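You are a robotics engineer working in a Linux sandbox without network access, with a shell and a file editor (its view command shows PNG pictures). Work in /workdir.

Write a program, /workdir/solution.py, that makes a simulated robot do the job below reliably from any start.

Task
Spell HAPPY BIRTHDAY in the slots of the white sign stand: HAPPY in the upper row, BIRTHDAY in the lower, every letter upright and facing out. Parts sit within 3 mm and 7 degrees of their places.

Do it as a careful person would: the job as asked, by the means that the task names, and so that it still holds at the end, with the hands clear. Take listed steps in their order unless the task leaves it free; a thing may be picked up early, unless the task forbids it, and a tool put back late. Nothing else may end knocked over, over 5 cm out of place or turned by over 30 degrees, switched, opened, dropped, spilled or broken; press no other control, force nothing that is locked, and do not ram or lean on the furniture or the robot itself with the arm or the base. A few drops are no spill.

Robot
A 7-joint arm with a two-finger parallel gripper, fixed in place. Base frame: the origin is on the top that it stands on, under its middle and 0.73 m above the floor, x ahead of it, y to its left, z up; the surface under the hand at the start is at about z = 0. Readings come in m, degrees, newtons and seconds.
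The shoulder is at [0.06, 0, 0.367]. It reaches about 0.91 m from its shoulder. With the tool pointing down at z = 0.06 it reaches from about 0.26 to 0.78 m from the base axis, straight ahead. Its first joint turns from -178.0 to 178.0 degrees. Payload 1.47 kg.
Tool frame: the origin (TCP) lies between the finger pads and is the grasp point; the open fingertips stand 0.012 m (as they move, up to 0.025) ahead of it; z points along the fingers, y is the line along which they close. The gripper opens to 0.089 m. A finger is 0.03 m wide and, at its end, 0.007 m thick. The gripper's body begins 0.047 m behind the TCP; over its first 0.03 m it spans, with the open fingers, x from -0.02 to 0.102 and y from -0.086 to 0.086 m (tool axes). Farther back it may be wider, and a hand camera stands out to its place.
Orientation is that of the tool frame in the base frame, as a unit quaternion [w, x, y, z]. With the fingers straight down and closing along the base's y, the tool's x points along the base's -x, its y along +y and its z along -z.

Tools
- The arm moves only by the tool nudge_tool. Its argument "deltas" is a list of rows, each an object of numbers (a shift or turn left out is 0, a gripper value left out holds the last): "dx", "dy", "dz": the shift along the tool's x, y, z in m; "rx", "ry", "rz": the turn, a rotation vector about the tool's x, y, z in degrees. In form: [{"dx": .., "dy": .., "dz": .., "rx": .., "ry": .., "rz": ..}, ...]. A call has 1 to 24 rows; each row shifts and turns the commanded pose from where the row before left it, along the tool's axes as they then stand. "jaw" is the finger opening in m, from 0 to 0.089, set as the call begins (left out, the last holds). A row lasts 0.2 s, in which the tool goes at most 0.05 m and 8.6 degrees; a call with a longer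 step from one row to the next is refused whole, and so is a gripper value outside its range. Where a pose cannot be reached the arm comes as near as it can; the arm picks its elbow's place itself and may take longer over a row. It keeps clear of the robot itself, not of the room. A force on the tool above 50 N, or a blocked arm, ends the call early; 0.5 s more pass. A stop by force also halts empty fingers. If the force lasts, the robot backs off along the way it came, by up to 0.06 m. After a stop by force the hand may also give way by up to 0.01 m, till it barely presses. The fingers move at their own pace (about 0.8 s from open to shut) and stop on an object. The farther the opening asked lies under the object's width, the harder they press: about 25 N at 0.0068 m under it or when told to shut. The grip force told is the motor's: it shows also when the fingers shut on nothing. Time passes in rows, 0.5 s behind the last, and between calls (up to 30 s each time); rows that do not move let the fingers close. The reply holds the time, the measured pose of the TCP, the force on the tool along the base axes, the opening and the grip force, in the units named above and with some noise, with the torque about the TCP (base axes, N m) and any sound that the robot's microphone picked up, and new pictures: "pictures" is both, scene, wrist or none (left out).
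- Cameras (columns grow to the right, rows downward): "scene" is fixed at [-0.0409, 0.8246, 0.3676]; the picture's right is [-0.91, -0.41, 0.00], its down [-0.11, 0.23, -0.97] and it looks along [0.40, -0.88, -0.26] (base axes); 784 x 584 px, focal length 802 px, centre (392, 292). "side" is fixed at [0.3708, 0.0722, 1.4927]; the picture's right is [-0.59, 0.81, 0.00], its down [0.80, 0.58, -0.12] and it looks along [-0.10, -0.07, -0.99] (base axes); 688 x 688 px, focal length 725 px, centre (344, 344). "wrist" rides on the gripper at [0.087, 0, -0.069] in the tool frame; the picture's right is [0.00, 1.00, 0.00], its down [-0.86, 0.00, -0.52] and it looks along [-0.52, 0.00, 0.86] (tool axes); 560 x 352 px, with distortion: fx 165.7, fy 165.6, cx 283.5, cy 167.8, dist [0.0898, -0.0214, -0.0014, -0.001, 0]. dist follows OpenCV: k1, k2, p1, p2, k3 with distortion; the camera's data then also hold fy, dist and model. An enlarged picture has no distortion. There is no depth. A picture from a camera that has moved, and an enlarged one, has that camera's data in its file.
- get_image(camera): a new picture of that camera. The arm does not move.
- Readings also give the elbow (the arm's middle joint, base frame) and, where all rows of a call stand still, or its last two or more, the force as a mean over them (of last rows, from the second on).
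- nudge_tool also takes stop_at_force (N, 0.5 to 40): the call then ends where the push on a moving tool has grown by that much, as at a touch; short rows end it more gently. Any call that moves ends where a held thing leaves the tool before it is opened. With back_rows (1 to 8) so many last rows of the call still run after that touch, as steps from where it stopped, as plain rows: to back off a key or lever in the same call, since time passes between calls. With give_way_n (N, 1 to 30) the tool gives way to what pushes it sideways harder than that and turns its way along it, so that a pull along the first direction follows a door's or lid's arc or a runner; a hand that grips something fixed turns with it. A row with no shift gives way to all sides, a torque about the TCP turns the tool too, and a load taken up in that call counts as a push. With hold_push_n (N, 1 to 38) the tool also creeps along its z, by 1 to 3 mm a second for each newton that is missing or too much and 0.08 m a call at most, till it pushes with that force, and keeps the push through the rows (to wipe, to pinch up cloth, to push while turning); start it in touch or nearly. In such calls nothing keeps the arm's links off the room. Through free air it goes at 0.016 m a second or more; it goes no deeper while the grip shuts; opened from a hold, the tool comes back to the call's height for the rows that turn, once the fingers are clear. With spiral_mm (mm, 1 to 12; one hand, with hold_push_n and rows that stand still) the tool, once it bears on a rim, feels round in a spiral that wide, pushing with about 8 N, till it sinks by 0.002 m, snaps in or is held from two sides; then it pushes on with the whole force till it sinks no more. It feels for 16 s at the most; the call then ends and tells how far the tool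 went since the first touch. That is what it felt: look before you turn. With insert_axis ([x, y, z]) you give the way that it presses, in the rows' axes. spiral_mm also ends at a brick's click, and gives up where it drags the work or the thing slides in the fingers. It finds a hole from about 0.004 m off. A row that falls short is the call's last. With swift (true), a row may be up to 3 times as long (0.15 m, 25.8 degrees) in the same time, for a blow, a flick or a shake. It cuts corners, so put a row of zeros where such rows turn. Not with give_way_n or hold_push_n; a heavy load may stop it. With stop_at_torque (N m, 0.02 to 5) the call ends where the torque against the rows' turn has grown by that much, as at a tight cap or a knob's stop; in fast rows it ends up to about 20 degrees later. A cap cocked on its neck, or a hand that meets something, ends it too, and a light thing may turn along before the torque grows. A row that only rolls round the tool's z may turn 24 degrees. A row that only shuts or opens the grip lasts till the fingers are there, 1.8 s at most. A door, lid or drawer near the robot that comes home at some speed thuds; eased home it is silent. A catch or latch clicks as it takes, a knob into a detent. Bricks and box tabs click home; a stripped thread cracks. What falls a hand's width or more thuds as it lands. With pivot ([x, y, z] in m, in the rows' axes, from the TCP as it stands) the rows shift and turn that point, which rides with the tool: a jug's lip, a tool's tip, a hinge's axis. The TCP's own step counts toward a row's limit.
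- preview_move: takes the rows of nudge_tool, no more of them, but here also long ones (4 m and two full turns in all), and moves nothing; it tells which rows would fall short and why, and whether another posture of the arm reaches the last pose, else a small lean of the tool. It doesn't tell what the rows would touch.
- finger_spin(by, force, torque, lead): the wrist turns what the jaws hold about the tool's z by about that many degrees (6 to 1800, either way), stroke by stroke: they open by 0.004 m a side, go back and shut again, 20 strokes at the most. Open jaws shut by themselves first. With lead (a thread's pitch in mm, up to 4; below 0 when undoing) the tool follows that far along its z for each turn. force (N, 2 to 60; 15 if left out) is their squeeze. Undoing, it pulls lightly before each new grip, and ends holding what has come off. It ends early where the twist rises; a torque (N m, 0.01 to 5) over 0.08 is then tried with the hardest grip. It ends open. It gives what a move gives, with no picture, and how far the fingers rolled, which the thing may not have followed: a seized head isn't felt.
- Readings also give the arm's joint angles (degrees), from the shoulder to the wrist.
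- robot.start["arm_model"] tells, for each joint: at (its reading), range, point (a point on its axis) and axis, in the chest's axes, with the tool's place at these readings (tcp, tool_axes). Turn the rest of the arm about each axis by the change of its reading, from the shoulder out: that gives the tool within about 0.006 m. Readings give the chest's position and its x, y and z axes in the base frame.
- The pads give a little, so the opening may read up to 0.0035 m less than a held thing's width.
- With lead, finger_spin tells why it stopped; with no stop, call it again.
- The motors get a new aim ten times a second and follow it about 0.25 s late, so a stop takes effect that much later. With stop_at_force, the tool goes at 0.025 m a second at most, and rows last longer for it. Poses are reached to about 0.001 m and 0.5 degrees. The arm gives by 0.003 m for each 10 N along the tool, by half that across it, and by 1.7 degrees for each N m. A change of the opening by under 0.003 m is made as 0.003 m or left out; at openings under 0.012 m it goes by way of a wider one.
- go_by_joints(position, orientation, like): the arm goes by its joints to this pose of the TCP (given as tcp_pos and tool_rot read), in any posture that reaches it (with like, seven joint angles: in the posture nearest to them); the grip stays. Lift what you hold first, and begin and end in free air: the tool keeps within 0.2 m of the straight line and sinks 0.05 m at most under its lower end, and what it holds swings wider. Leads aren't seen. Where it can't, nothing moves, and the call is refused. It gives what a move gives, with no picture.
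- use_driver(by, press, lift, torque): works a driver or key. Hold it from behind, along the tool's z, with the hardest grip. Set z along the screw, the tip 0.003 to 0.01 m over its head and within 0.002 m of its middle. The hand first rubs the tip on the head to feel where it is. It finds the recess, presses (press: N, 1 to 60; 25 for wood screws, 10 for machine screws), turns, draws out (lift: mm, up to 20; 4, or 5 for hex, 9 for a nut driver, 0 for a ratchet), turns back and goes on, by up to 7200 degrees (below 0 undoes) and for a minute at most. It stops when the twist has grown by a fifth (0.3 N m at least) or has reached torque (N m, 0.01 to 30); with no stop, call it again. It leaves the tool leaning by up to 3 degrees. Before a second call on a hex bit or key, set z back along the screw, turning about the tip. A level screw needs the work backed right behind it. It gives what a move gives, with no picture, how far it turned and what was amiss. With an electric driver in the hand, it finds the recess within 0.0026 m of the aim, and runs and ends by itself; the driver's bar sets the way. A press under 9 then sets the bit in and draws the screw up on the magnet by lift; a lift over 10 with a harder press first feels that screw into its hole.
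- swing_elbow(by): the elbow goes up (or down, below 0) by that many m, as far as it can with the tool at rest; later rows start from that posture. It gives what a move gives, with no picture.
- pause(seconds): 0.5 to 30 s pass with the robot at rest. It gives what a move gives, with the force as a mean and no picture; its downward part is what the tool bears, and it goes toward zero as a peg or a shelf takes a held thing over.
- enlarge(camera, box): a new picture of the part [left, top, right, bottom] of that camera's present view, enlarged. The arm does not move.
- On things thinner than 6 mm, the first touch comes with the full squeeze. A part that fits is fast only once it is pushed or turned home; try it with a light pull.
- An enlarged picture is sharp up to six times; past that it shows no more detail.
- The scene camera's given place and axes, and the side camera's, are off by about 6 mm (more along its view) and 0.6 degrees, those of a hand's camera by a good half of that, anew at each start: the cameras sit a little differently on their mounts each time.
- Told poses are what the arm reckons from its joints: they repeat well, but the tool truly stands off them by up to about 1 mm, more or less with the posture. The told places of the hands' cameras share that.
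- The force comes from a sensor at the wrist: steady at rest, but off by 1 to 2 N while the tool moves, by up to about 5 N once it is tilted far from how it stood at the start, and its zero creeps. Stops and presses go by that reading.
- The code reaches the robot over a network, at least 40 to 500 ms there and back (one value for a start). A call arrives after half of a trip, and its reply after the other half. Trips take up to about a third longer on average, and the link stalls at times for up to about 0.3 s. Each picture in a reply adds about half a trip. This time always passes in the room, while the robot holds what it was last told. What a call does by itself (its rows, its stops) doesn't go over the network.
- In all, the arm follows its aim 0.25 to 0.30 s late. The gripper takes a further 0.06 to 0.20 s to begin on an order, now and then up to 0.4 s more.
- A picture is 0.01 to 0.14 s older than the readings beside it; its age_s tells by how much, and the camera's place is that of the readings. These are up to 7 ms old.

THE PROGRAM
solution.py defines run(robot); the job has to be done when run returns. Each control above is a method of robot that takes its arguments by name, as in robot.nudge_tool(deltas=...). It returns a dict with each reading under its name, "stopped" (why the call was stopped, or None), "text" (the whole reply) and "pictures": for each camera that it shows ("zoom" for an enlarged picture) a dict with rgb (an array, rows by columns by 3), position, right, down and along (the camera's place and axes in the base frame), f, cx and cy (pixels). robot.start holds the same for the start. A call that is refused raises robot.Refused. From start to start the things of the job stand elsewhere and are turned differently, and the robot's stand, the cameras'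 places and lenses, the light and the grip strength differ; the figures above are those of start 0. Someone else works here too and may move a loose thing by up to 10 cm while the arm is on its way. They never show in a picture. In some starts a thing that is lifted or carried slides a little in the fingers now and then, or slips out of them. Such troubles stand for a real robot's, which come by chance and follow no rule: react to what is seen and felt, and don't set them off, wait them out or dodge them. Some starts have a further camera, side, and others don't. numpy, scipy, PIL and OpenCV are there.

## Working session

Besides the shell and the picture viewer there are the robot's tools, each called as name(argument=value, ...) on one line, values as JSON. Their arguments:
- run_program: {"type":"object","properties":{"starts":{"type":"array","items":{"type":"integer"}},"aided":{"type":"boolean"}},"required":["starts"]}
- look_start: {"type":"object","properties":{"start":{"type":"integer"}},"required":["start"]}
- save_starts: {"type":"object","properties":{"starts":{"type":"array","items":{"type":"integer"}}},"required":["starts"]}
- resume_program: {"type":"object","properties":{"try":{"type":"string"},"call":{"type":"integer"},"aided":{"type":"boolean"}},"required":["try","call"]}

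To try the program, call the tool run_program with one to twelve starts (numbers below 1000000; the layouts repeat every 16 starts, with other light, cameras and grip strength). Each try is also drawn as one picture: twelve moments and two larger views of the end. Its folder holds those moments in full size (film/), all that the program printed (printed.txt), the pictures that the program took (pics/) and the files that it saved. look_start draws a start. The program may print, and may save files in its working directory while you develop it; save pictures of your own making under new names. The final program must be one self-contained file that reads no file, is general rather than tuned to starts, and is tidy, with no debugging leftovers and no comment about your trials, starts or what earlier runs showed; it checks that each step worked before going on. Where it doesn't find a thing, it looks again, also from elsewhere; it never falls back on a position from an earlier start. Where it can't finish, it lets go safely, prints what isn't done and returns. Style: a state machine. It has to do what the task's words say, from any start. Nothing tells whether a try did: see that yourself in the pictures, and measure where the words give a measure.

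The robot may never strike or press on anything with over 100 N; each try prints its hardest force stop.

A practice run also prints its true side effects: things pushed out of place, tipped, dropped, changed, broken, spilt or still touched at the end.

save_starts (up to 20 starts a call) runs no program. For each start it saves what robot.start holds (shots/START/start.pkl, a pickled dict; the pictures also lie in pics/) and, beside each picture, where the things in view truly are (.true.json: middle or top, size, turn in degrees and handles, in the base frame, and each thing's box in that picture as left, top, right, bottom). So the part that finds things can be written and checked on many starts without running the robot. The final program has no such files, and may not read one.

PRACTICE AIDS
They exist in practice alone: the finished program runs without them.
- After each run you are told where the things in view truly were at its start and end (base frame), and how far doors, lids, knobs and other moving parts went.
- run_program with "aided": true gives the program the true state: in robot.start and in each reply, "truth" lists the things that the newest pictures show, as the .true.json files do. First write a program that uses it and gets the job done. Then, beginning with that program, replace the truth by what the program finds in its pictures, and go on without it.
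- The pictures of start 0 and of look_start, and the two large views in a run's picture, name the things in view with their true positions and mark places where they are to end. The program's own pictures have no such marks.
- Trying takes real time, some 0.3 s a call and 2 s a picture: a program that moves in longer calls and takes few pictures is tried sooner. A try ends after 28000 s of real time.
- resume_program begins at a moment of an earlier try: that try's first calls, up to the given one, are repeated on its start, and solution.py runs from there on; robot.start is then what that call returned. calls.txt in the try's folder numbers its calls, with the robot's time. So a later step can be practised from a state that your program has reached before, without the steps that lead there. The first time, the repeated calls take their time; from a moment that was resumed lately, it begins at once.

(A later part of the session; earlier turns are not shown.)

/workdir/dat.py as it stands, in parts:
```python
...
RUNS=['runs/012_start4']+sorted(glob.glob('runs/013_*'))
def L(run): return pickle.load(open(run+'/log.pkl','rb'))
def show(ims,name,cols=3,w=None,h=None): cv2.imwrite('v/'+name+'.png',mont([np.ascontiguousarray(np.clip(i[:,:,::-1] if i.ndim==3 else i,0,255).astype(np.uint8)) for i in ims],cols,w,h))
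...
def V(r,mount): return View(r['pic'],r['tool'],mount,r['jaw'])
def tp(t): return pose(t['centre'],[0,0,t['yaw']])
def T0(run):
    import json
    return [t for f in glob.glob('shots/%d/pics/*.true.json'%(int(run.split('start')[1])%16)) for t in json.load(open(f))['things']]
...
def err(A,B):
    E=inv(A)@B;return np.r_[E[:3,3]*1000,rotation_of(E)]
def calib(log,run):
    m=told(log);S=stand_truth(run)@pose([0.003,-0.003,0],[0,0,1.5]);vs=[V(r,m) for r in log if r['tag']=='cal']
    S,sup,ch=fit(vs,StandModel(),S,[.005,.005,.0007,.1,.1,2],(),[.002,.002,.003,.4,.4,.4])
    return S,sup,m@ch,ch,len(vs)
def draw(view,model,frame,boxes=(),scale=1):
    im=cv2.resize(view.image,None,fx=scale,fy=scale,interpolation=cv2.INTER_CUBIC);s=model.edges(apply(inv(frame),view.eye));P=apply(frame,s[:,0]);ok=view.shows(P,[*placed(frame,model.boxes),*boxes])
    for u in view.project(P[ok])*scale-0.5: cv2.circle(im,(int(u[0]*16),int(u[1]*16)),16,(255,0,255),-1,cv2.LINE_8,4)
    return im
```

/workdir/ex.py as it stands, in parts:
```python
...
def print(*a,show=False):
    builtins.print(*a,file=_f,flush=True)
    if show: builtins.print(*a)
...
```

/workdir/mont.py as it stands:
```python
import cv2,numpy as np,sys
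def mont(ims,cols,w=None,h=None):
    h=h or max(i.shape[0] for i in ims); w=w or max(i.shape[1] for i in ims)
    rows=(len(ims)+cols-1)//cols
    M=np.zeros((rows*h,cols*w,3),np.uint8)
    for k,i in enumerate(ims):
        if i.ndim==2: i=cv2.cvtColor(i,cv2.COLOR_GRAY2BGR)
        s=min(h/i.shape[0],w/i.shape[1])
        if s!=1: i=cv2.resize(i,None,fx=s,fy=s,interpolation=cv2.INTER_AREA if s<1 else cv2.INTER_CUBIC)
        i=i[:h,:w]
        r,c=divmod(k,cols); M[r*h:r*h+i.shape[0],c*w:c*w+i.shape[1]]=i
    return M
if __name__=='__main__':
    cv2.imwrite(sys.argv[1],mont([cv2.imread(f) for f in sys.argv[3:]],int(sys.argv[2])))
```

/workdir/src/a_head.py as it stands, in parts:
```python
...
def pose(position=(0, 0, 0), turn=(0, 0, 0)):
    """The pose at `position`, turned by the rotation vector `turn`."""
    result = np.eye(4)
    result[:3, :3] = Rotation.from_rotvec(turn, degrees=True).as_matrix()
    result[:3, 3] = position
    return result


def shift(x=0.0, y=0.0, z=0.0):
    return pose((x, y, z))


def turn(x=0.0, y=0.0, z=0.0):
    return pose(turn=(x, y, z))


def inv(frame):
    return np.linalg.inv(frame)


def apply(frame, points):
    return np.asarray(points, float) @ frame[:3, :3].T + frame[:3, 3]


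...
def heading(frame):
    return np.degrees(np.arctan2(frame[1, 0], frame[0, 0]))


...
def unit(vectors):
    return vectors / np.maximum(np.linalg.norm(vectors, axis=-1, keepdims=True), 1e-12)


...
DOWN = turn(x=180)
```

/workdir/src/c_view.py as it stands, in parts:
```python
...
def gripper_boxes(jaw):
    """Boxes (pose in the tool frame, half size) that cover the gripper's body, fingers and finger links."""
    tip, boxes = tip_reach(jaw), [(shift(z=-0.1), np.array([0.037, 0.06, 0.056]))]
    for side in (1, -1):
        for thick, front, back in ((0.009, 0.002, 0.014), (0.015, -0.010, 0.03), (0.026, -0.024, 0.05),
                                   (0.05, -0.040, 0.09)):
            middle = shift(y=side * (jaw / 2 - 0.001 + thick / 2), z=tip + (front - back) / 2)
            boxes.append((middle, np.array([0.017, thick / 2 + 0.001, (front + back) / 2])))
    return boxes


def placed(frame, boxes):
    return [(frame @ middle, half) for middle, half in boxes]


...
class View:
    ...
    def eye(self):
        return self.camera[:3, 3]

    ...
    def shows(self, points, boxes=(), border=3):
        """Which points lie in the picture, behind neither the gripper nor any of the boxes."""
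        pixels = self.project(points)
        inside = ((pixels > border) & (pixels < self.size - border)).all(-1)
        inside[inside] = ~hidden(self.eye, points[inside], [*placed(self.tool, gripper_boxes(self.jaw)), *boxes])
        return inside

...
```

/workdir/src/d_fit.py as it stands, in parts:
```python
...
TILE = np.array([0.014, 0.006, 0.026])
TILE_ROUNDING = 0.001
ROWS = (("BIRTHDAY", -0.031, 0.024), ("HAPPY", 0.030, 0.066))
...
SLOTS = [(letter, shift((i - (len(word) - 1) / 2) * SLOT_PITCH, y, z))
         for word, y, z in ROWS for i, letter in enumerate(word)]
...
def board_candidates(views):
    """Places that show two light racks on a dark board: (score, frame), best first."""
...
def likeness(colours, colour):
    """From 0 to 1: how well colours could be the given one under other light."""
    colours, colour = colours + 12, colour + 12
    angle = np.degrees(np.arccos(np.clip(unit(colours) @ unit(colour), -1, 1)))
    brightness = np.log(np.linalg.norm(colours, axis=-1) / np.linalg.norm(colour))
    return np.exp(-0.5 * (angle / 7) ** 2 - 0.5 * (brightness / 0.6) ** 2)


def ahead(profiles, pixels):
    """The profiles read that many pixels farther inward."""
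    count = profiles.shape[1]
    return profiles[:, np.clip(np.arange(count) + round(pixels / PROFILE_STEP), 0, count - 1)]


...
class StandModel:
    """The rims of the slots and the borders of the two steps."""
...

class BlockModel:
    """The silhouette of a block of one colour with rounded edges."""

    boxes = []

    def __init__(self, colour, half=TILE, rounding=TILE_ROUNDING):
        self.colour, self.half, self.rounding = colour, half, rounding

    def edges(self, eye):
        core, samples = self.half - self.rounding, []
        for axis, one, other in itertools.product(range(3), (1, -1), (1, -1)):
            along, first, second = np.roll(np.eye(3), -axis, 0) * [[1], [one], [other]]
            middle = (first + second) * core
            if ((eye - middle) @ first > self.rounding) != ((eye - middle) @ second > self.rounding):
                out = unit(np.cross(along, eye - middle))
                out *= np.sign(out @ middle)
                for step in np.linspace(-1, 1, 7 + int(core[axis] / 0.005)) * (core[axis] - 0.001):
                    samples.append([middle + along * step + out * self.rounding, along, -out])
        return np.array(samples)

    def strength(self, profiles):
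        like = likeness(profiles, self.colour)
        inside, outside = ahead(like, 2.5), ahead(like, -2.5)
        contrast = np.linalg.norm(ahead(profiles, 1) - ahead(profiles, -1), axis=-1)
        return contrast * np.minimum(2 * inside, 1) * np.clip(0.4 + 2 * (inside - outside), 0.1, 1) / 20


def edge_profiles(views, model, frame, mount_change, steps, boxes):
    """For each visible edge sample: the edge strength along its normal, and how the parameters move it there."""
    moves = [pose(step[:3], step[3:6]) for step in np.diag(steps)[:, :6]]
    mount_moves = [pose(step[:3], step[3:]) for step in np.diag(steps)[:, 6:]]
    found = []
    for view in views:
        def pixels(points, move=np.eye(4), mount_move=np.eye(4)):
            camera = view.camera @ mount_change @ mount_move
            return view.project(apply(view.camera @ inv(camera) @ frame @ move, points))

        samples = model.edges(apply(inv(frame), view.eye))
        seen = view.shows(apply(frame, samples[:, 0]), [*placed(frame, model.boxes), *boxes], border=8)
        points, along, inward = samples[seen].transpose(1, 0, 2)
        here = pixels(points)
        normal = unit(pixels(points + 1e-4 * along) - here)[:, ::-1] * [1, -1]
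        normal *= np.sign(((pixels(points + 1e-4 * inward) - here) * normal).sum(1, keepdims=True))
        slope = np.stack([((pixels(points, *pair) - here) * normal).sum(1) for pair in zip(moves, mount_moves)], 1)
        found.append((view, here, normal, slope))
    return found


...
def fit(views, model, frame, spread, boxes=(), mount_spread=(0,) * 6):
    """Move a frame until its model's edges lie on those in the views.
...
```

```bash
cd /workdir
cat >> src/d_fit.py <<'E'


def face_points(half, spacing):
    """Points on the six faces of a block, and the faces' normals there."""
    points, normals = [], []
    for axis, side in itertools.product(range(3), (1, -1)):
        counts = [1 if i == axis else int(round(2 * half[i] / spacing)) for i in range(3)]
        face = (np.indices(counts).reshape(3, -1).T + 0.5) / counts * 2 - 1
        face[:, axis] = side
        points.append(face * half)
        normals.append(np.tile(side * np.eye(3)[axis], (len(face), 1)))
    return np.concatenate(points), np.concatenate(normals)


def colour_at(views, frame, boxes=()):
    """The main colour of the faces that a tile at this pose would show, or None."""
    points, normals = face_points(TILE, 0.003)
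    colours = []
    for view in views:
        facing = (unit(apply(inv(frame), view.eye) - points) * normals).sum(1) > 0.25
        shown = apply(frame, points[facing])
        colours.append(view.colours(shown[view.shows(shown, boxes)]))
    colours = np.concatenate(colours)
    if len(colours) < 20:
        return None
    choices = colours[::len(colours) // 20]
    like = max((likeness(colours, choice) for choice in choices), key=np.sum)
    return np.median(colours[like > 0.5], axis=0)
E
cat > /tmp/t2.py <<'E'
from dat import *
import sys
ORDER=[5,6,7,8,9,10,11,12,0,1,2,3,4];E={k:[] for k in('hover','pre','held','over','low','Sover','Slow')};ims=[]
for run in [RUNS[i] for i in(0,1,2,5,6,7)]:
    log=L(run);S,sup,m,ch,n=calib(log,run);D={r['tag']:r for r in log}
    for j,k in enumerate(ORDER):
        if f'low{k}' not in D: continue
        r=D[f'hover{k}'];v=V(r,m);t=min([x for x in r['truth'] if x['name']=='letter tile'],key=lambda x:np.linalg.norm(x['centre'][:2]-r['tool'][:2,3]));T=tp(t)
        rack=[(T@shift(z=-0.026),np.array([.1,.016,.0095]))]+[(T@shift(x),TILE) for x in(-.062,.062)]
        col=colour_at([v],T,rack);M=BlockModel(col)
        F,sp,_=fit([v],M,T@pose([.002,-.002,0],[0,0,1]),[.003,.003,.0005,.7,.7,2],rack);E['hover'].append(np.r_[err(T,F),sp])
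        v=V(D[f'pre{k}'],m);F2,sp,_=fit([v],M,F,[.003,.003,.0005,.7,.7,2],rack);E['pre'].append(np.r_[err(F,F2),sp])
        H=inv(v.tool)@F2;flip=turn(z=180) if (H[0,0]<0) else np.eye(4);H=H@flip
        H0=pose([H[0,3],0,H[2,3]])@turn(y=np.degrees(np.arctan2(-H[2,0],H[0,0])))@DOWN
        for tag in('held','over','low'):
            v=V(D[f'{tag}{k}'],m);G,sp,_=fit([v],M,v.tool@H0,[.003,.0007,.003,.5,3,.5]);E[tag].append(np.r_[err(v.tool@H0,G),sp])
            if run==RUNS[7] and j in(0,5,10): ims.append(draw(v,M,G))
            if tag!='held':
                B=[(G,TILE+.001)]+[(S@SLOTS[i][1]@shift(z=.014),TILE+.0005) for i in range(j)]
                S2,sp,_=fit([v],StandModel(),S,[.0015,.0015,.001,.15,.15,.4],B);E['S'+tag].append(np.r_[err(S@SLOTS[j][1],S2@SLOTS[j][1]),sp])
for k,e in E.items():
    e=np.array(e);print(k,len(e),'mean',np.median(e,0),'std',e.std(0),'max',np.abs(e).max(0)[:6],'minsup',e[:,6].min())
print('low-over tile',(np.array(E['low'])-E['over']).std(0),'over-held',(np.array(E['held'])-E['over']).std(0),'S',(np.array(E['Slow'])-E['Sover']).mean(0),(np.array(E['Slow'])-E['Sover']).std(0))
show(ims,'a',3,480,300);pickle.dump(E,open('/tmp/E.pkl','wb'))
E
time python3 - < /tmp/t2.py
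```

```text
hover 78 mean [-0.08  0.12 -0.28  0.09 -0.01  0.01  1.  ] std [0.82 0.6  0.33 0.14 0.12 0.38 0.03] max [3.69 1.59 0.92 0.39 0.34 0.91] minsup 0.8636363636363636
pre 78 mean [-0.02  0.02  0.03 -0.01 -0.02  0.01  0.98] std [0.65 0.31 0.33 0.12 0.19 0.39 0.07] max [1.83 1.43 0.79 0.33 0.76 1.82] minsup 0.7272727272727273
held 78 mean [ 0.01 -0.05 -0.07 -0.03 -0.37  0.03  0.96] std [0.79 0.21 0.61 0.13 1.24 0.08 0.1 ] max [2.89 0.48 2.07 0.35 3.38 0.23] minsup 0.6666666666666666
over 78 mean [-0.17 -0.05 -0.26 -0.01 -0.86  0.    1.  ] std [0.81 0.21 0.94 0.1  1.41 0.05 0.1 ] max [3.07 0.67 4.21 0.42 4.89 0.14] minsup 0.6666666666666666
low 78 mean [ 1.05 -0.06  0.82 -0.04 -0.68  0.    0.95] std [2.1  0.33 1.9  0.18 2.75 0.06 0.23] max [ 9.46  1.32  8.23  0.92 14.68  0.19] minsup 0.14285714285714285
Sover 78 mean [ 0.13  0.08  0.09 -0.03 -0.   -0.01  0.99] std [0.37 0.45 0.31 0.07 0.06 0.08 0.03] max [1.05 1.28 0.93 0.21 0.2  0.28] minsup 0.8493150684931506
Slow 78 mean [ 0.14  0.05  0.25 -0.01 -0.01 -0.03  1.  ] std [0.38 0.48 0.31 0.08 0.06 0.08 0.16] max [1.26 1.17 0.94 0.22 0.18 0.24] minsup 0.0
low-over tile [2.29 0.29 2.06 0.17 3.02 0.07 0.26] over-held [0.92 0.15 1.05 0.14 1.61 0.08 0.11] S [ 0.04  0.06  0.16  0.01 -0.01 -0.02 -0.02] [0.26 0.28 0.28 0.1  0.07 0.09 0.16]
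real	0m15.957s
user	0m31.156s
sys	0m0.280s
```

View /workdir/v/a.png

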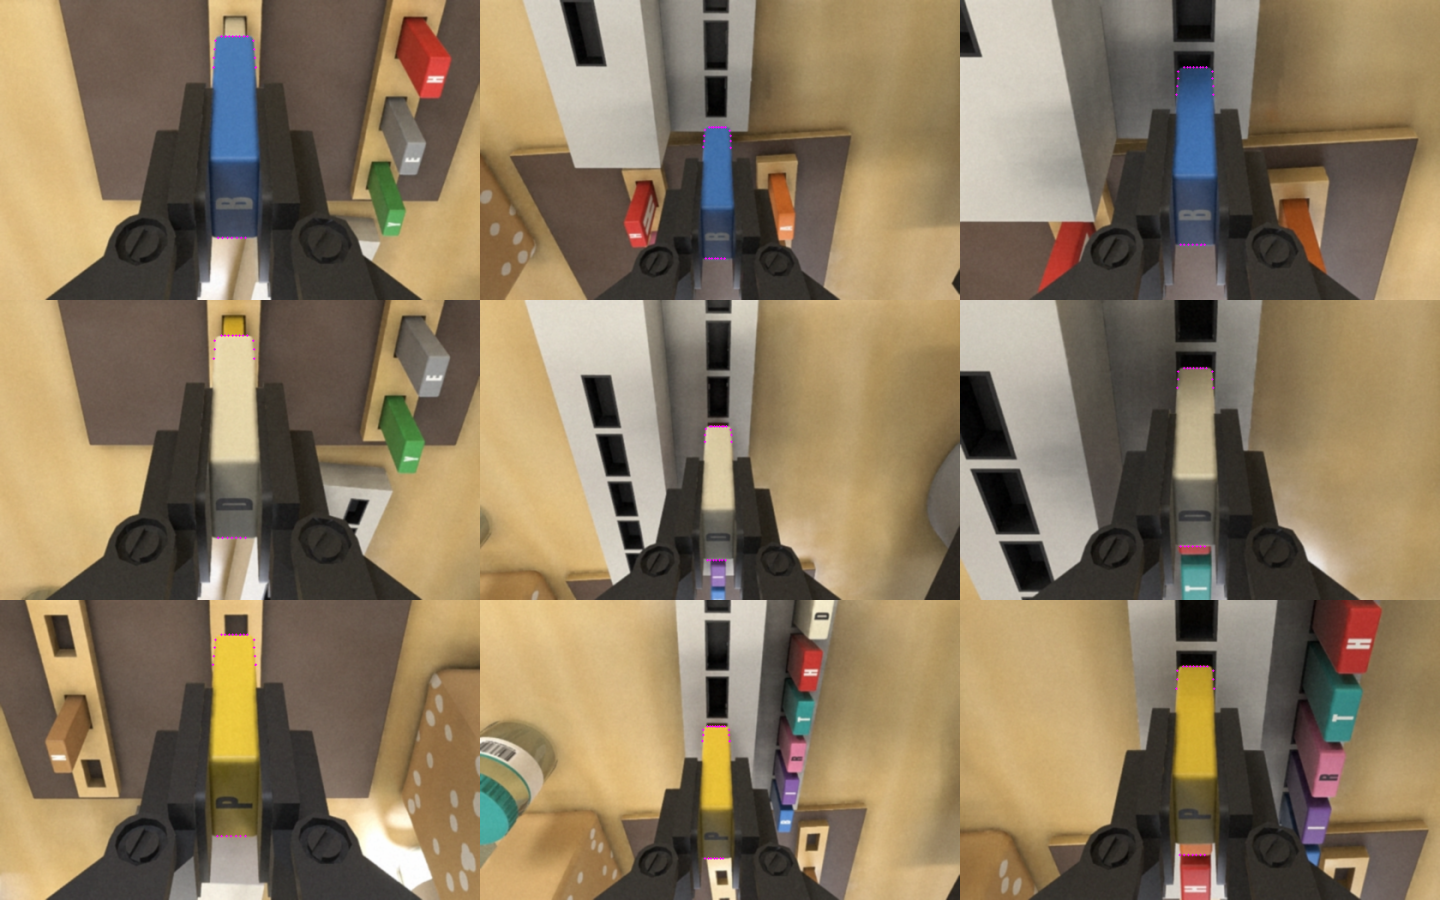

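```bash
cd /workdir && python3 - <<'E'
from dat import *
ims=[]
for run,tag in((RUNS[7],'held5'),(RUNS[1],'held8'),(RUNS[2],'pre9'),(RUNS[5],'held10')):
    D={r['tag']:r for r in L(run)};im=D[tag]['pic']['rgb'];print(D[tag]['pic']['f']);ims.append(cv2.resize(im[15:320,200:350],None,fx=2.4,fy=2.4,interpolation=cv2.INTER_CUBIC))
show(ims,'a',4)
E
```

```text
532.6
530.4
492.5
530.0
```

View /workdir/v/a.png

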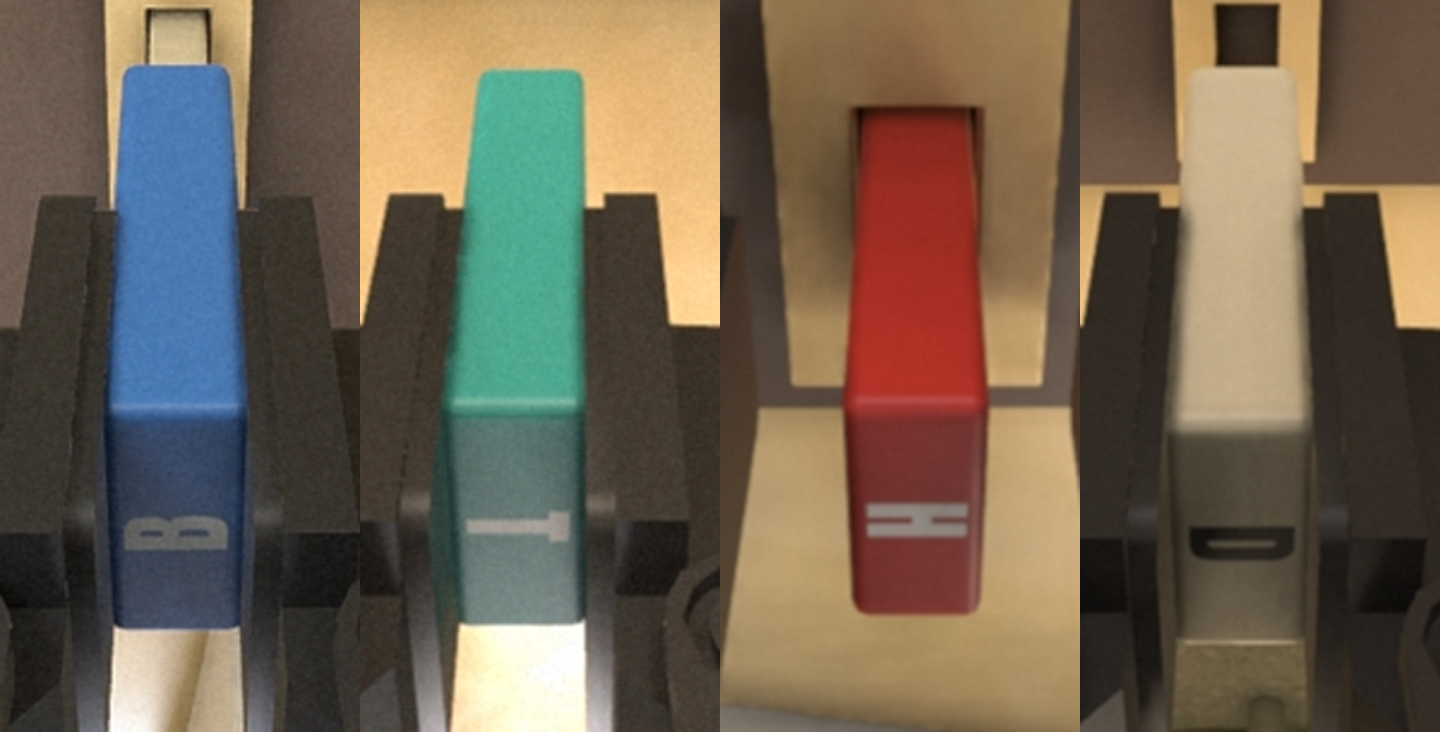

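```bash
cd /workdir && python3 - <<'E'
s=open('src/d_fit.py').read()
i=s.index('class BlockModel');j=s.index('def edge_profiles')
s=s[:i]+'''class BlockModel:
    """The outline and the creases of a block with rounded edges whose faces show the given colours."""

    boxes = []

    def __init__(self, palette, half=TILE, rounding=TILE_ROUNDING):
        self.palette, self.half, self.rounding = palette, half, rounding

    def edges(self, eye):
        core, samples = self.half - self.rounding, []
        for axis, one, other in itertools.product(range(3), (1, -1), (1, -1)):
            along, first, second = np.roll(np.eye(3), -axis, 0) * [[1], [one], [other]]
            middle = (first + second) * core
            least, most = sorted(((eye - middle) @ first, (eye - middle) @ second))
            if least < self.rounding < most:
                out, count = unit(np.cross(along, eye - middle)), 7 + int(core[axis] / 0.005)
                out *= np.sign(out @ middle)
            elif least > 0.3 * most > 0:
                out, count = unit(first + second), 4
            else:
                continue
            for step in np.linspace(-1, 1, count) * (core[axis] - 0.001):
                samples.append([middle + along * step + out * self.rounding, along, -out])
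        return np.array(samples)

    def strength(self, profiles):
        like = np.max([likeness(profiles, colour) for colour in self.palette], axis=0)
        inside, outside = ahead(like, 3), ahead(like, -3)
        contrast = np.linalg.norm(ahead(profiles, 1) - ahead(profiles, -1), axis=-1)
        return contrast * np.minimum(2 * inside, 1) * np.clip(0.7 + 2 * (inside - outside), 0.1, 1) / 20


'''+s[j:]
i=s.index('def colour_at')
s=s[:i]+'''def palette_at(views, frame, boxes=()):
    """The main colour of each face that a tile at this pose would show, the largest in the picture first."""
    points, normals = face_points(TILE, 0.002)
    faces = []
    for view, normal in itertools.product(views, np.r_[np.eye(3), -np.eye(3)]):
        facing = unit(apply(inv(frame), view.eye)) @ normal
        shown = apply(frame, points[normals @ normal > 0.5])
        colours = view.colours(shown[view.shows(shown, boxes)]) if facing > 0.3 else []
        if len(colours) >= 20:
            like = max((likeness(colours, choice) for choice in colours[::len(colours) // 12]), key=np.sum)
            faces.append((facing * like.sum(), np.median(colours[like > 0.5], axis=0)))
    return [colour for _, colour in sorted(faces, key=lambda face: -face[0])]
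'''
s=s.replace("TILE_ROUNDING = 0.001","TILE_ROUNDING = 0.0012")
open('src/d_fit.py','w').write(s)
s=open('src/c_view.py').read()
s=s.replace("middle = shift(y=side * (jaw / 2 - 0.001 + thick / 2)","middle = shift(y=side * (jaw / 2 + 0.001 + thick / 2)").replace("thick / 2 + 0.001, (front","thick / 2, (front")
open('src/c_view.py','w').write(s)
s=open('/tmp/t2.py').read()
s=s.replace("col=colour_at([v],T,rack);M=BlockModel(col)","M=BlockModel(palette_at([v],T,rack))").replace("v=V(D[f'pre{k}'],m);","v=V(D[f'pre{k}'],m);M=BlockModel(palette_at([v],F,rack));").replace("v=V(D[f'{tag}{k}'],m);","v=V(D[f'{tag}{k}'],m);M=BlockModel(palette_at([v],v.tool@H0));")
s=s.replace("E[tag].append(np.r_[err(v.tool@H0,G),sp])","E[tag].append(np.r_[err(v.tool@H0@shift(0.014,0,-0.026)*1,G@shift(0.014,0,-0.026)),sp])")
s=s.replace("if run==RUNS[7] and j in(0,5,10): ims.append(draw(v,M,G))","if np.abs(E[tag][-1][:3]-E['held'][-1][:3]).max()>1.0 or sp<0.7: ims.append(draw(v,M,G)[:,170:390]);print(run,tag,k,E[tag][-1],E['held'][-1])")
s=s.replace("show(ims,'a',3,480,300)","show(ims[:18],'a',6)")
open('/tmp/t2.py','w').write(s)
E
time python3 - < /tmp/t2.py
```

```text
runs/012_start4 low 7 [ 4.01 -0.08  2.31  0.42 -3.13  0.91  0.67] [ 0.06 -0.27 -0.25 -0.54 -0.37 -0.13  0.81]
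runs/012_start4 low 8 [-4.5  -0.09 -3.19  0.08  0.47  0.07  0.71] [-0.03 -0.   -0.31 -0.11 -0.91 -0.05  0.74]
runs/012_start4 low 11 [ 1.15  0.22  0.38  0.63 -3.32  0.26  0.67] [-0.13 -0.27 -0.57 -0.51 -1.55  0.02  0.78]
runs/012_start4 over 12 [ 0.29  0.   -0.22  0.25 -1.58  0.55  0.86] [-0.87 -0.07 -2.87  0.03 -3.22  0.26  0.81]
runs/012_start4 low 12 [-4.74 -0.2  -3.52 -0.07  0.36  0.08  0.67] [-0.87 -0.07 -2.87  0.03 -3.22  0.26  0.81]
runs/012_start4 low 1 [-2.55  0.26 -2.48  0.32  0.04  0.27  0.78] [ 0.5  -0.02 -1.03  0.09 -3.31 -0.12  0.88]
runs/012_start4 low 4 [ 5.04  0.5   3.47 -0.07 -1.07  0.41  0.57] [-0.12 -0.07 -0.12 -0.13 -0.33 -0.41  0.79]
runs/013_start0 held 6 [-0.33  0.19 -0.41 -0.65 -0.01  0.56  0.62] [-0.33  0.19 -0.41 -0.65 -0.01  0.56  0.62]
runs/013_start0 low 6 [-6.9   0.   -4.72 -0.74  1.01  0.36  0.59] [-0.33  0.19 -0.41 -0.65 -0.01  0.56  0.62]
runs/013_start0 low 8 [-7.51  1.13 -4.32  0.4   2.96  0.48  0.64] [-0.88  0.24 -0.64 -0.57 -0.4   0.68  0.78]
runs/013_start0 held 9 [-0.48  0.46 -0.86 -0.28 -0.8   0.5   0.69] [-0.48  0.46 -0.86 -0.28 -0.8   0.5   0.69]
runs/013_start0 over 9 [-0.59  0.42 -5.    0.01 -1.51 -0.22  0.93] [-0.48  0.46 -0.86 -0.28 -0.8   0.5   0.69]
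runs/013_start0 low 9 [-0.36  0.14 -4.83 -0.33 -1.85  0.12  0.79] [-0.48  0.46 -0.86 -0.28 -0.8   0.5   0.69]
runs/013_start0 low 10 [ 0.6   0.5   0.07  0.5  -0.32 -0.15  0.67] [ 0.25  0.45 -0.23 -0.29 -0.03  0.37  0.76]
runs/013_start0 low 12 [ 0.06  0.35 -0.39  0.13 -1.35  0.08  0.64] [-0.55  0.46 -0.73 -0.34 -0.99  0.52  0.72]
runs/013_start0 over 0 [-0.08  0.17 -0.55 -0.31 -0.91  0.26  0.88] [ 0.58  0.24  0.5  -0.65  0.4   0.37  0.72]
runs/013_start0 low 0 [ 0.68  0.19  0.3  -0.06 -0.53  0.27  0.67] [ 0.58  0.24  0.5  -0.65  0.4   0.37  0.72]
runs/013_start0 over 1 [ 0.83 -0.22  0.31 -0.66 -1.35  0.18  0.84] [-1.08  0.09 -0.9  -1.04  0.11 -1.14  0.86]
runs/013_start0 low 1 [-0.74 -0.03 -0.6  -0.57 -1.22  0.43  0.69] [-1.08  0.09 -0.9  -1.04  0.11 -1.14  0.86]
runs/013_start0 low 4 [-6.06  0.81 -4.5   0.1   0.44  0.28  0.74] [-0.67  0.31 -0.73 -0.48  0.12  0.53  0.72]
runs/013_start1 held 6 [ 0.64  0.11  0.06 -0.15 -0.91  0.46  0.64] [ 0.64  0.11  0.06 -0.15 -0.91  0.46  0.64]
runs/013_start1 low 6 [ 1.54  0.28  0.8   0.11 -1.96  0.7   0.6 ] [ 0.64  0.11  0.06 -0.15 -0.91  0.46  0.64]
runs/013_start1 held 7 [-0.16  0.19 -0.22  0.01 -0.41  0.38  0.66] [-0.16  0.19 -0.22  0.01 -0.41  0.38  0.66]
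runs/013_start1 low 7 [ 5.34  0.36  3.43  0.51 -3.27  0.4   0.67] [-0.16  0.19 -0.22  0.01 -0.41  0.38  0.66]
runs/013_start1 held 8 [ 0.15  0.02 -0.06 -0.55  0.72 -0.16  0.66] [ 0.15  0.02 -0.06 -0.55  0.72 -0.16  0.66]
runs/013_start1 over 9 [-0.18  0.17 -0.71 -0.21 -2.18  0.11  0.88] [-1.67  0.1  -3.09 -0.19 -1.55 -0.3   0.78]
runs/013_start1 low 9 [-6.84 -0.2  -4.36 -0.48  0.67 -0.4   0.62] [-1.67  0.1  -3.09 -0.19 -1.55 -0.3   0.78]
runs/013_start1 low 12 [ 0.18 -0.04  0.08 -0.49 -1.41 -0.2   0.66] [-0.13  0.5   0.11  1.3  -0.57  0.03  0.76]
runs/013_start1 over 0 [-0.35  0.06 -1.08 -0.34 -2.33 -0.01  0.93] [ 0.44 -0.03 -0.05 -0.68 -0.64 -0.3   0.78]
runs/013_start1 low 0 [ 0.79  0.33 -0.14  0.34 -2.38 -0.13  0.67] [ 0.44 -0.03 -0.05 -0.68 -0.64 -0.3   0.78]
runs/013_start1 low 3 [-3.64 -0.47 -3.07 -0.75 -1.6  -0.45  0.72] [ 0.92  0.53  0.24  0.99 -1.79  0.69  0.72]
runs/013_start1 over 4 [-0.26  0.2  -0.88 -0.08 -2.36 -0.04  0.95] [ 0.86  0.21  0.29  0.99 -0.77 -0.1   0.78]
runs/013_start1 low 4 [ 1.01  0.44  0.13  0.24 -2.46  0.19  0.5 ] [ 0.86  0.21  0.29  0.99 -0.77 -0.1   0.78]
runs/013_start3 low 5 [ 1.19 -0.08  0.91  0.17 -1.5   0.57  0.74] [ 0.08 -0.   -0.36 -0.14 -2.91  0.32  0.86]
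runs/013_start3 low 6 [-1.81 -0.04 -1.66 -0.01 -1.5  -0.16  0.84] [ 0.13 -0.2  -0.43  0.09 -1.92  0.08  0.76]
runs/013_start3 held 7 [ 0.25  0.27 -0.09  1.18 -1.68  0.17  0.69] [ 0.25  0.27 -0.09  1.18 -1.68  0.17  0.69]
runs/013_start3 over 9 [ 1.39  0.02  1.23  0.52 -0.74  0.48  0.71] [ 0.68  0.23  0.18  1.4  -1.58  0.    0.77]
runs/013_start3 low 9 [ 0.83  0.11  0.27  0.78 -0.9   0.36  0.69] [ 0.68  0.23  0.18  1.4  -1.58  0.    0.77]
runs/013_start3 low 10 [ 5.92 -0.58  3.38 -0.22 -3.21  0.25  0.69] [ 1.14  0.28  0.32  0.51 -0.99  1.23  0.71]
runs/013_start3 low 12 [ 0.53 -0.02 -0.02  0.32 -0.84  0.97  0.67] [ 0.16  0.06 -0.12  0.45 -0.42  0.26  0.74]
runs/013_start3 low 0 [ 1.46 -0.09  0.47 -0.33  0.4  -0.18  0.74] [ 0.69 -0.04 -0.61 -0.3  -0.06  0.17  0.79]
runs/013_start3 over 4 [ 1.78 -0.18  0.73  0.01 -2.77  1.02  0.86] [ 0.03 -0.15 -0.37 -0.08 -2.26  1.48  0.9 ]
runs/013_start5 low 6 [-0.03  0.21  0.05  0.7   0.14  0.58  0.67] [ 0.13 -0.01 -0.3  -0.1  -1.93 -0.08  0.76]
runs/013_start5 low 9 [-5.65  0.31 -3.12  0.81  2.52  1.66  0.64] [ 0.38 -0.05 -0.01 -0.15 -2.82  0.1   0.78]
runs/013_start5 low 12 [-3.97 -0.06 -2.67  0.13  0.47  0.37  0.55] [ 1.14 -0.04  0.36 -0.07 -3.21 -0.12  0.78]
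runs/013_start5 over 2 [-0.07  0.07 -1.12  0.27 -1.21 -0.36  0.91] [ 0.43  0.15  0.74  0.66 -0.    0.59  0.84]
runs/013_start5 low 2 [-0.25 -0.07 -1.74  0.18 -1.71 -0.04  0.93] [ 0.43  0.15  0.74  0.66 -0.    0.59  0.84]
runs/013_start5 low 3 [-0.07 -0.28 -0.09  0.15 -0.72  1.45  0.6 ] [-0.37 -0.33 -0.35 -0.46 -0.62 -1.86  0.79]
runs/013_start6 held 6 [-0.09 -0.41 -0.52 -0.44 -1.16  0.21  0.69] [-0.09 -0.41 -0.52 -0.44 -1.16  0.21  0.69]
runs/013_start6 low 6 [-0.16 -0.22 -0.71 -0.18 -1.6   0.37  0.67] [-0.09 -0.41 -0.52 -0.44 -1.16  0.21  0.69]
runs/013_start6 low 7 [-2.69  0.23 -1.84  0.73 -0.5   1.63  0.67] [-0.05 -0.23 -0.16  0.14 -0.16  0.92  0.79]
runs/013_start6 low 3 [ 3.99 -0.05  2.14  0.68 -4.63  0.35  0.67] [ 0.12 -0.02 -0.59  0.43 -3.06  0.56  0.79]
runs/013_start6 low 4 [ 9.    0.58  5.51  0.31 -5.14 -0.02  0.64] [-0.47 -0.21 -0.71 -0.03 -1.76  0.03  0.81]
hover 78 mean [-0.07  0.14 -0.06  0.1  -0.78  0.01  0.98] std [0.81 0.6  0.45 0.15 1.06 0.42 0.03] max [3.63 1.59 1.23 0.4  2.29 1.63] minsup 0.8723404255319149
pre 78 mean [-0.06  0.01  0.1   0.   -0.03  0.02  0.98] std [0.44 0.31 0.43 0.13 0.79 0.24 0.03] max [1.5  1.43 1.04 0.5  2.24 0.88] minsup 0.851063829787234
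held 78 mean [ 0.1  -0.01 -0.29 -0.12 -0.86  0.21  0.78] std [0.64 0.24 0.63 0.69 1.13 0.69 0.06] max [2.11 0.53 3.09 1.7  4.37 1.86] minsup 0.6206896551724138
over 78 mean [ 0.1   0.02 -0.35  0.09 -1.19  0.36  0.87] std [0.65 0.25 0.75 0.44 0.94 0.68 0.06] max [2.19 0.8  5.   1.24 4.06 1.93] minsup 0.7068965517241379
low 78 mean [ 0.17  0.   -0.31  0.1  -1.21  0.26  0.74] std [2.64 0.3  1.78 0.55 1.41 0.66 0.1 ] max [9.   1.13 5.51 1.81 5.14 1.71] minsup 0.5
Sover 78 mean [ 0.14  0.08  0.1  -0.03 -0.   -0.01  0.99] std [0.37 0.45 0.31 0.07 0.06 0.08 0.04] max [1.05 1.28 0.95 0.21 0.19 0.28] minsup 0.8260869565217391
Slow 78 mean [ 0.16  0.07  0.25 -0.01 -0.01 -0.03  1.  ] std [0.38 0.47 0.31 0.09 0.06 0.08 0.16] max [1.15 1.17 0.95 0.22 0.2  0.24] minsup 0.0
low-over tile [2.6  0.29 1.65 0.51 1.29 0.84 0.1 ] over-held [0.49 0.18 0.81 0.72 0.8  1.02 0.07] S [ 0.04  0.06  0.15  0.01 -0.01 -0.02 -0.03] [0.26 0.28 0.28 0.1  0.07 0.09 0.16]
real	0m17.905s
user	0m35.094s
sys	0m0.292s
```

View /workdir/v/a.png

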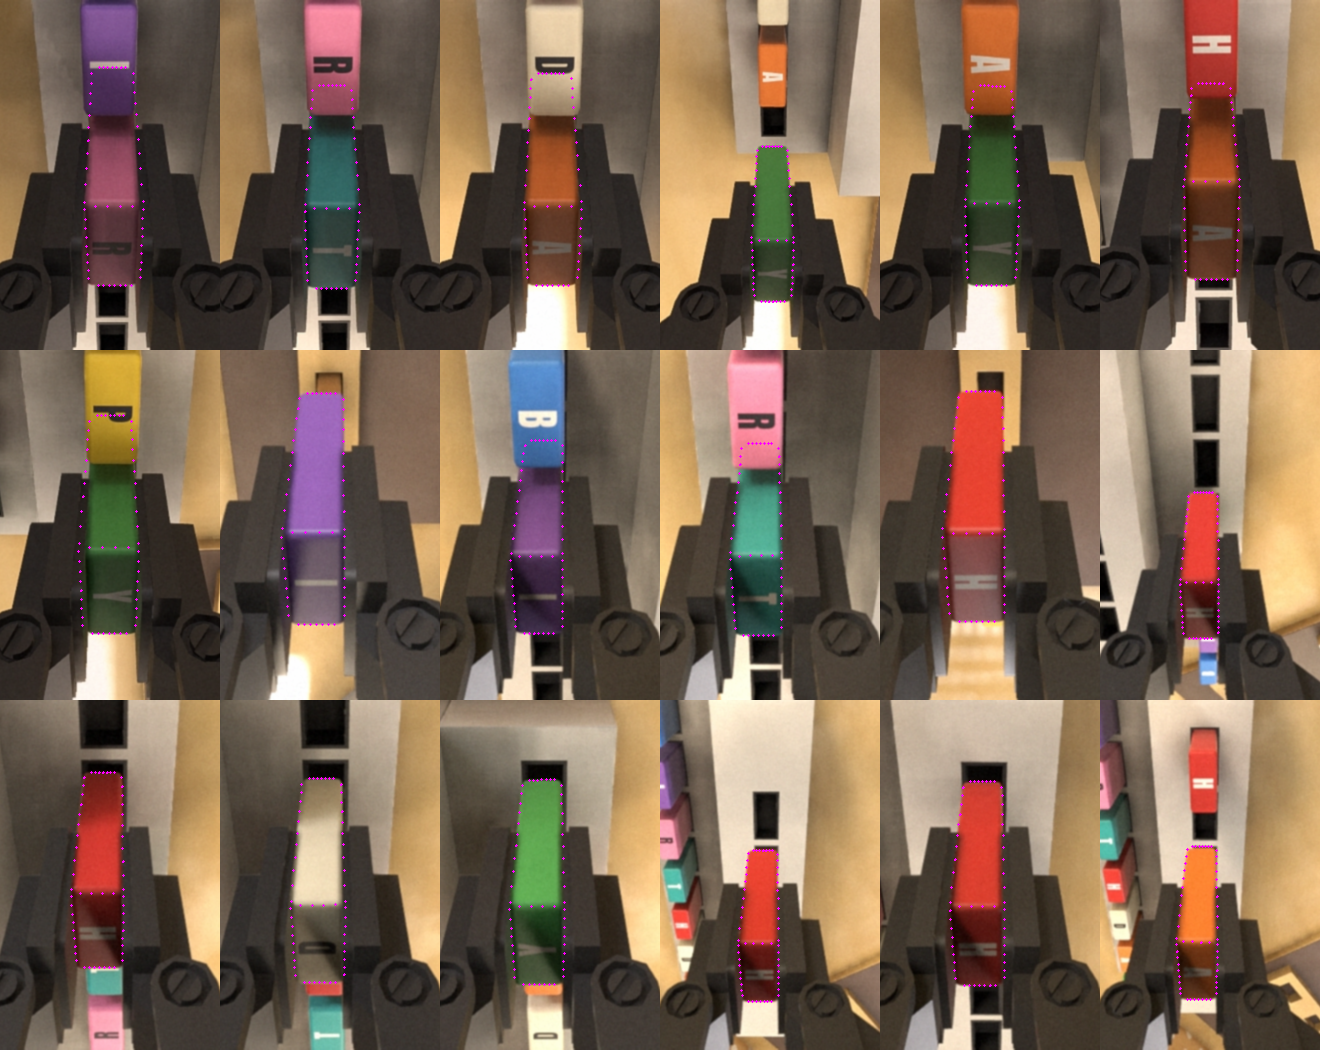

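```bash
cd /workdir && python3 - <<'E'
s=open('src/c_view.py').read()
s=s.replace("middle = shift(y=side * (jaw / 2 + 0.001 + thick / 2)","middle = shift(y=side * (jaw / 2 - 0.001 + thick / 2)").replace("thick / 2, (front","thick / 2 + 0.001, (front")
open('src/c_view.py','w').write(s)
E
cat > /tmp/t3.py <<'E'
from dat import *
out=[]
for run in RUNS:
    log=L(run);S,sup,m,ch,n=calib(log,run);vs=[V(r,m) for r in log if r['tag']=='survey'];bv=[V(r,m) for r in log if r['tag']=='board'];t0=time.time()
    TT=[x for r in log if r['tag'].startswith('board') for x in r['truth'] if 'letter' in x['name'] and 'board' not in x['name']]+[x for x in T0(run) if 'letter' in x['name'] and 'board' not in x['name']]
    E=[];row=[]
    for sc,B in board_candidates(vs)[:2]:
        for i,p in enumerate(POCKETS):
            boxes=placed(B,RACKS)+[(B@q,TILE+.003) for q in POCKETS if q is not p]
            use=[v for v in bv if v.shows((B@p)[None,:3,3]).all() and np.linalg.norm(v.eye-(B@p)[:3,3])<.4]
            pal=palette_at(use,B@p,boxes)
            if not pal: print('nopal');continue
            F,sp,_=fit(use,BlockModel(pal[:3]),B@p,[.006,.006,.002,1.5,1.5,3],boxes)
            t=min(TT,key=lambda x:np.linalg.norm(x['centre']-F[:3,3]));e=err(tp(t),F if abs(heading(inv(tp(t))@F))<90 else F@turn(z=180));E.append(np.r_[e,sp])
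            if np.abs(e[:3]).max()>2 or sp<.7: print('   ',i,e,round(sp,2),pal[0],len(use))
            row.append((use,F,boxes,t))
    E=np.array(E);print(run,len(bv),len(E),np.median(E,0),E.std(0),round(time.time()-t0,1));out.append(row)
pickle.dump([[([(v.__dict__|{'image':v.image.astype(np.uint8)}) for v in u],F,b,t) for u,F,b,t in row] for row in out],open('/tmp/inv.pkl','wb'))
ims=[]
def rect(v,F,o,ex,ey,w,h,res=0.0004):
    X,Y=np.meshgrid(np.arange(-w,w,res)+res/2,np.arange(-h,h,res)+res/2);return v.colours(apply(F,np.array(o)+X[...,None]*ex+Y[...,None]*ey))
for row in(out[1],out[2],out[3]):
    for use,F,b,t in row:
        F=F if abs(heading(inv(tp(t))@F))<90 else F@turn(z=180)
        v=max(use,key=lambda v:-unit(apply(inv(F),v.eye))[1]*v.focal/np.linalg.norm(v.eye-F[:3,3]))
        a=rect(v,F,[0,-.006,0],np.array([1,0,0]),np.array([0,0,-1]),.016,.028);c=rect(v,F,[0,0,.026],np.array([1,0,0]),np.array([0,-1,0]),.008,.008,0.0002)
        ims.append(np.concatenate([c[:,:80],a[:,:80]]))
show(ims,'a',16)
E
python3 - < /tmp/t3.py
```

```text
runs/012_start4 8 16 [-0.09  0.94 -0.1   0.76  0.03  0.61  0.87] [0.47 1.   0.2  1.71 0.88 0.71 0.05] 2.7
runs/013_start0 8 16 [-0.18  0.13 -0.35  0.75  0.01  0.5   0.87] [0.6  0.96 0.36 1.08 0.29 0.75 0.05] 2.6
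    2 [-0.29  2.52  0.54  1.69  1.15  1.35] 0.85 [46.78 82.59 35.38] 3
runs/013_start1 8 16 [-0.01 -0.19  0.08 -0.41 -0.24 -0.29  0.87] [0.53 1.32 0.29 1.38 0.59 0.87 0.05] 2.7
    0 [-12.43   4.4    0.08  -1.18  -0.76   5.16] 0.25 [158.59 159.6  152.58] 2
    3 [-11.41  -7.28  -1.23   1.42  -1.21   6.3 ] 0.19 [164.25 150.61 112.67] 2
    4 [-0.45 -0.39  0.53  1.26 -0.89  3.55] 0.62 [196.46 106.33  46.06] 1
    5 [ -9.59 -15.36  -0.26   0.6   -1.4    2.93] 0.24 [202.35 179.15 153.76] 1
runs/013_start10 6 16 [-0.49  0.27 -0.16  1.07 -0.26  0.45  0.84] [4.25 4.3  0.77 1.31 0.6  2.05 0.26] 2.4
    2 [-0.45  0.3  -0.1   0.89  0.44  0.01] 0.66 [44.65 79.09 36.08] 3
runs/013_start2 8 16 [-0.62 -0.1   0.2  -0.5  -0.05 -0.53  0.86] [0.43 0.59 0.39 1.21 0.41 1.05 0.08] 2.8
runs/013_start3 8 16 [ 0.42  0.03 -0.59  0.31  0.01  0.01  0.88] [0.57 0.78 0.28 0.99 0.6  0.99 0.05] 2.7
    7 [-2.05 -0.01  0.33  1.05  0.46 -0.62] 0.87 [ 85.34 148.68  69.46] 3
nopal
nopal
nopal
nopal
nopal
nopal
nopal
nopal
runs/013_start5 8 8 [-1.42 -0.24  0.29  0.26 -0.05 -0.44  0.87] [0.42 0.8  0.2  1.98 0.45 0.39 0.05] 2.1
runs/013_start6 8 16 [ 0.23  1.06 -0.04  0.07 -0.14  0.48  0.9 ] [0.54 1.01 0.12 1.18 0.39 0.52 0.04] 2.7
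runs/013_start7 8 16 [0.08 0.05 0.29 0.49 0.08 0.27 0.87] [0.18 0.49 0.3  1.22 0.35 0.61 0.04] 2.7
```

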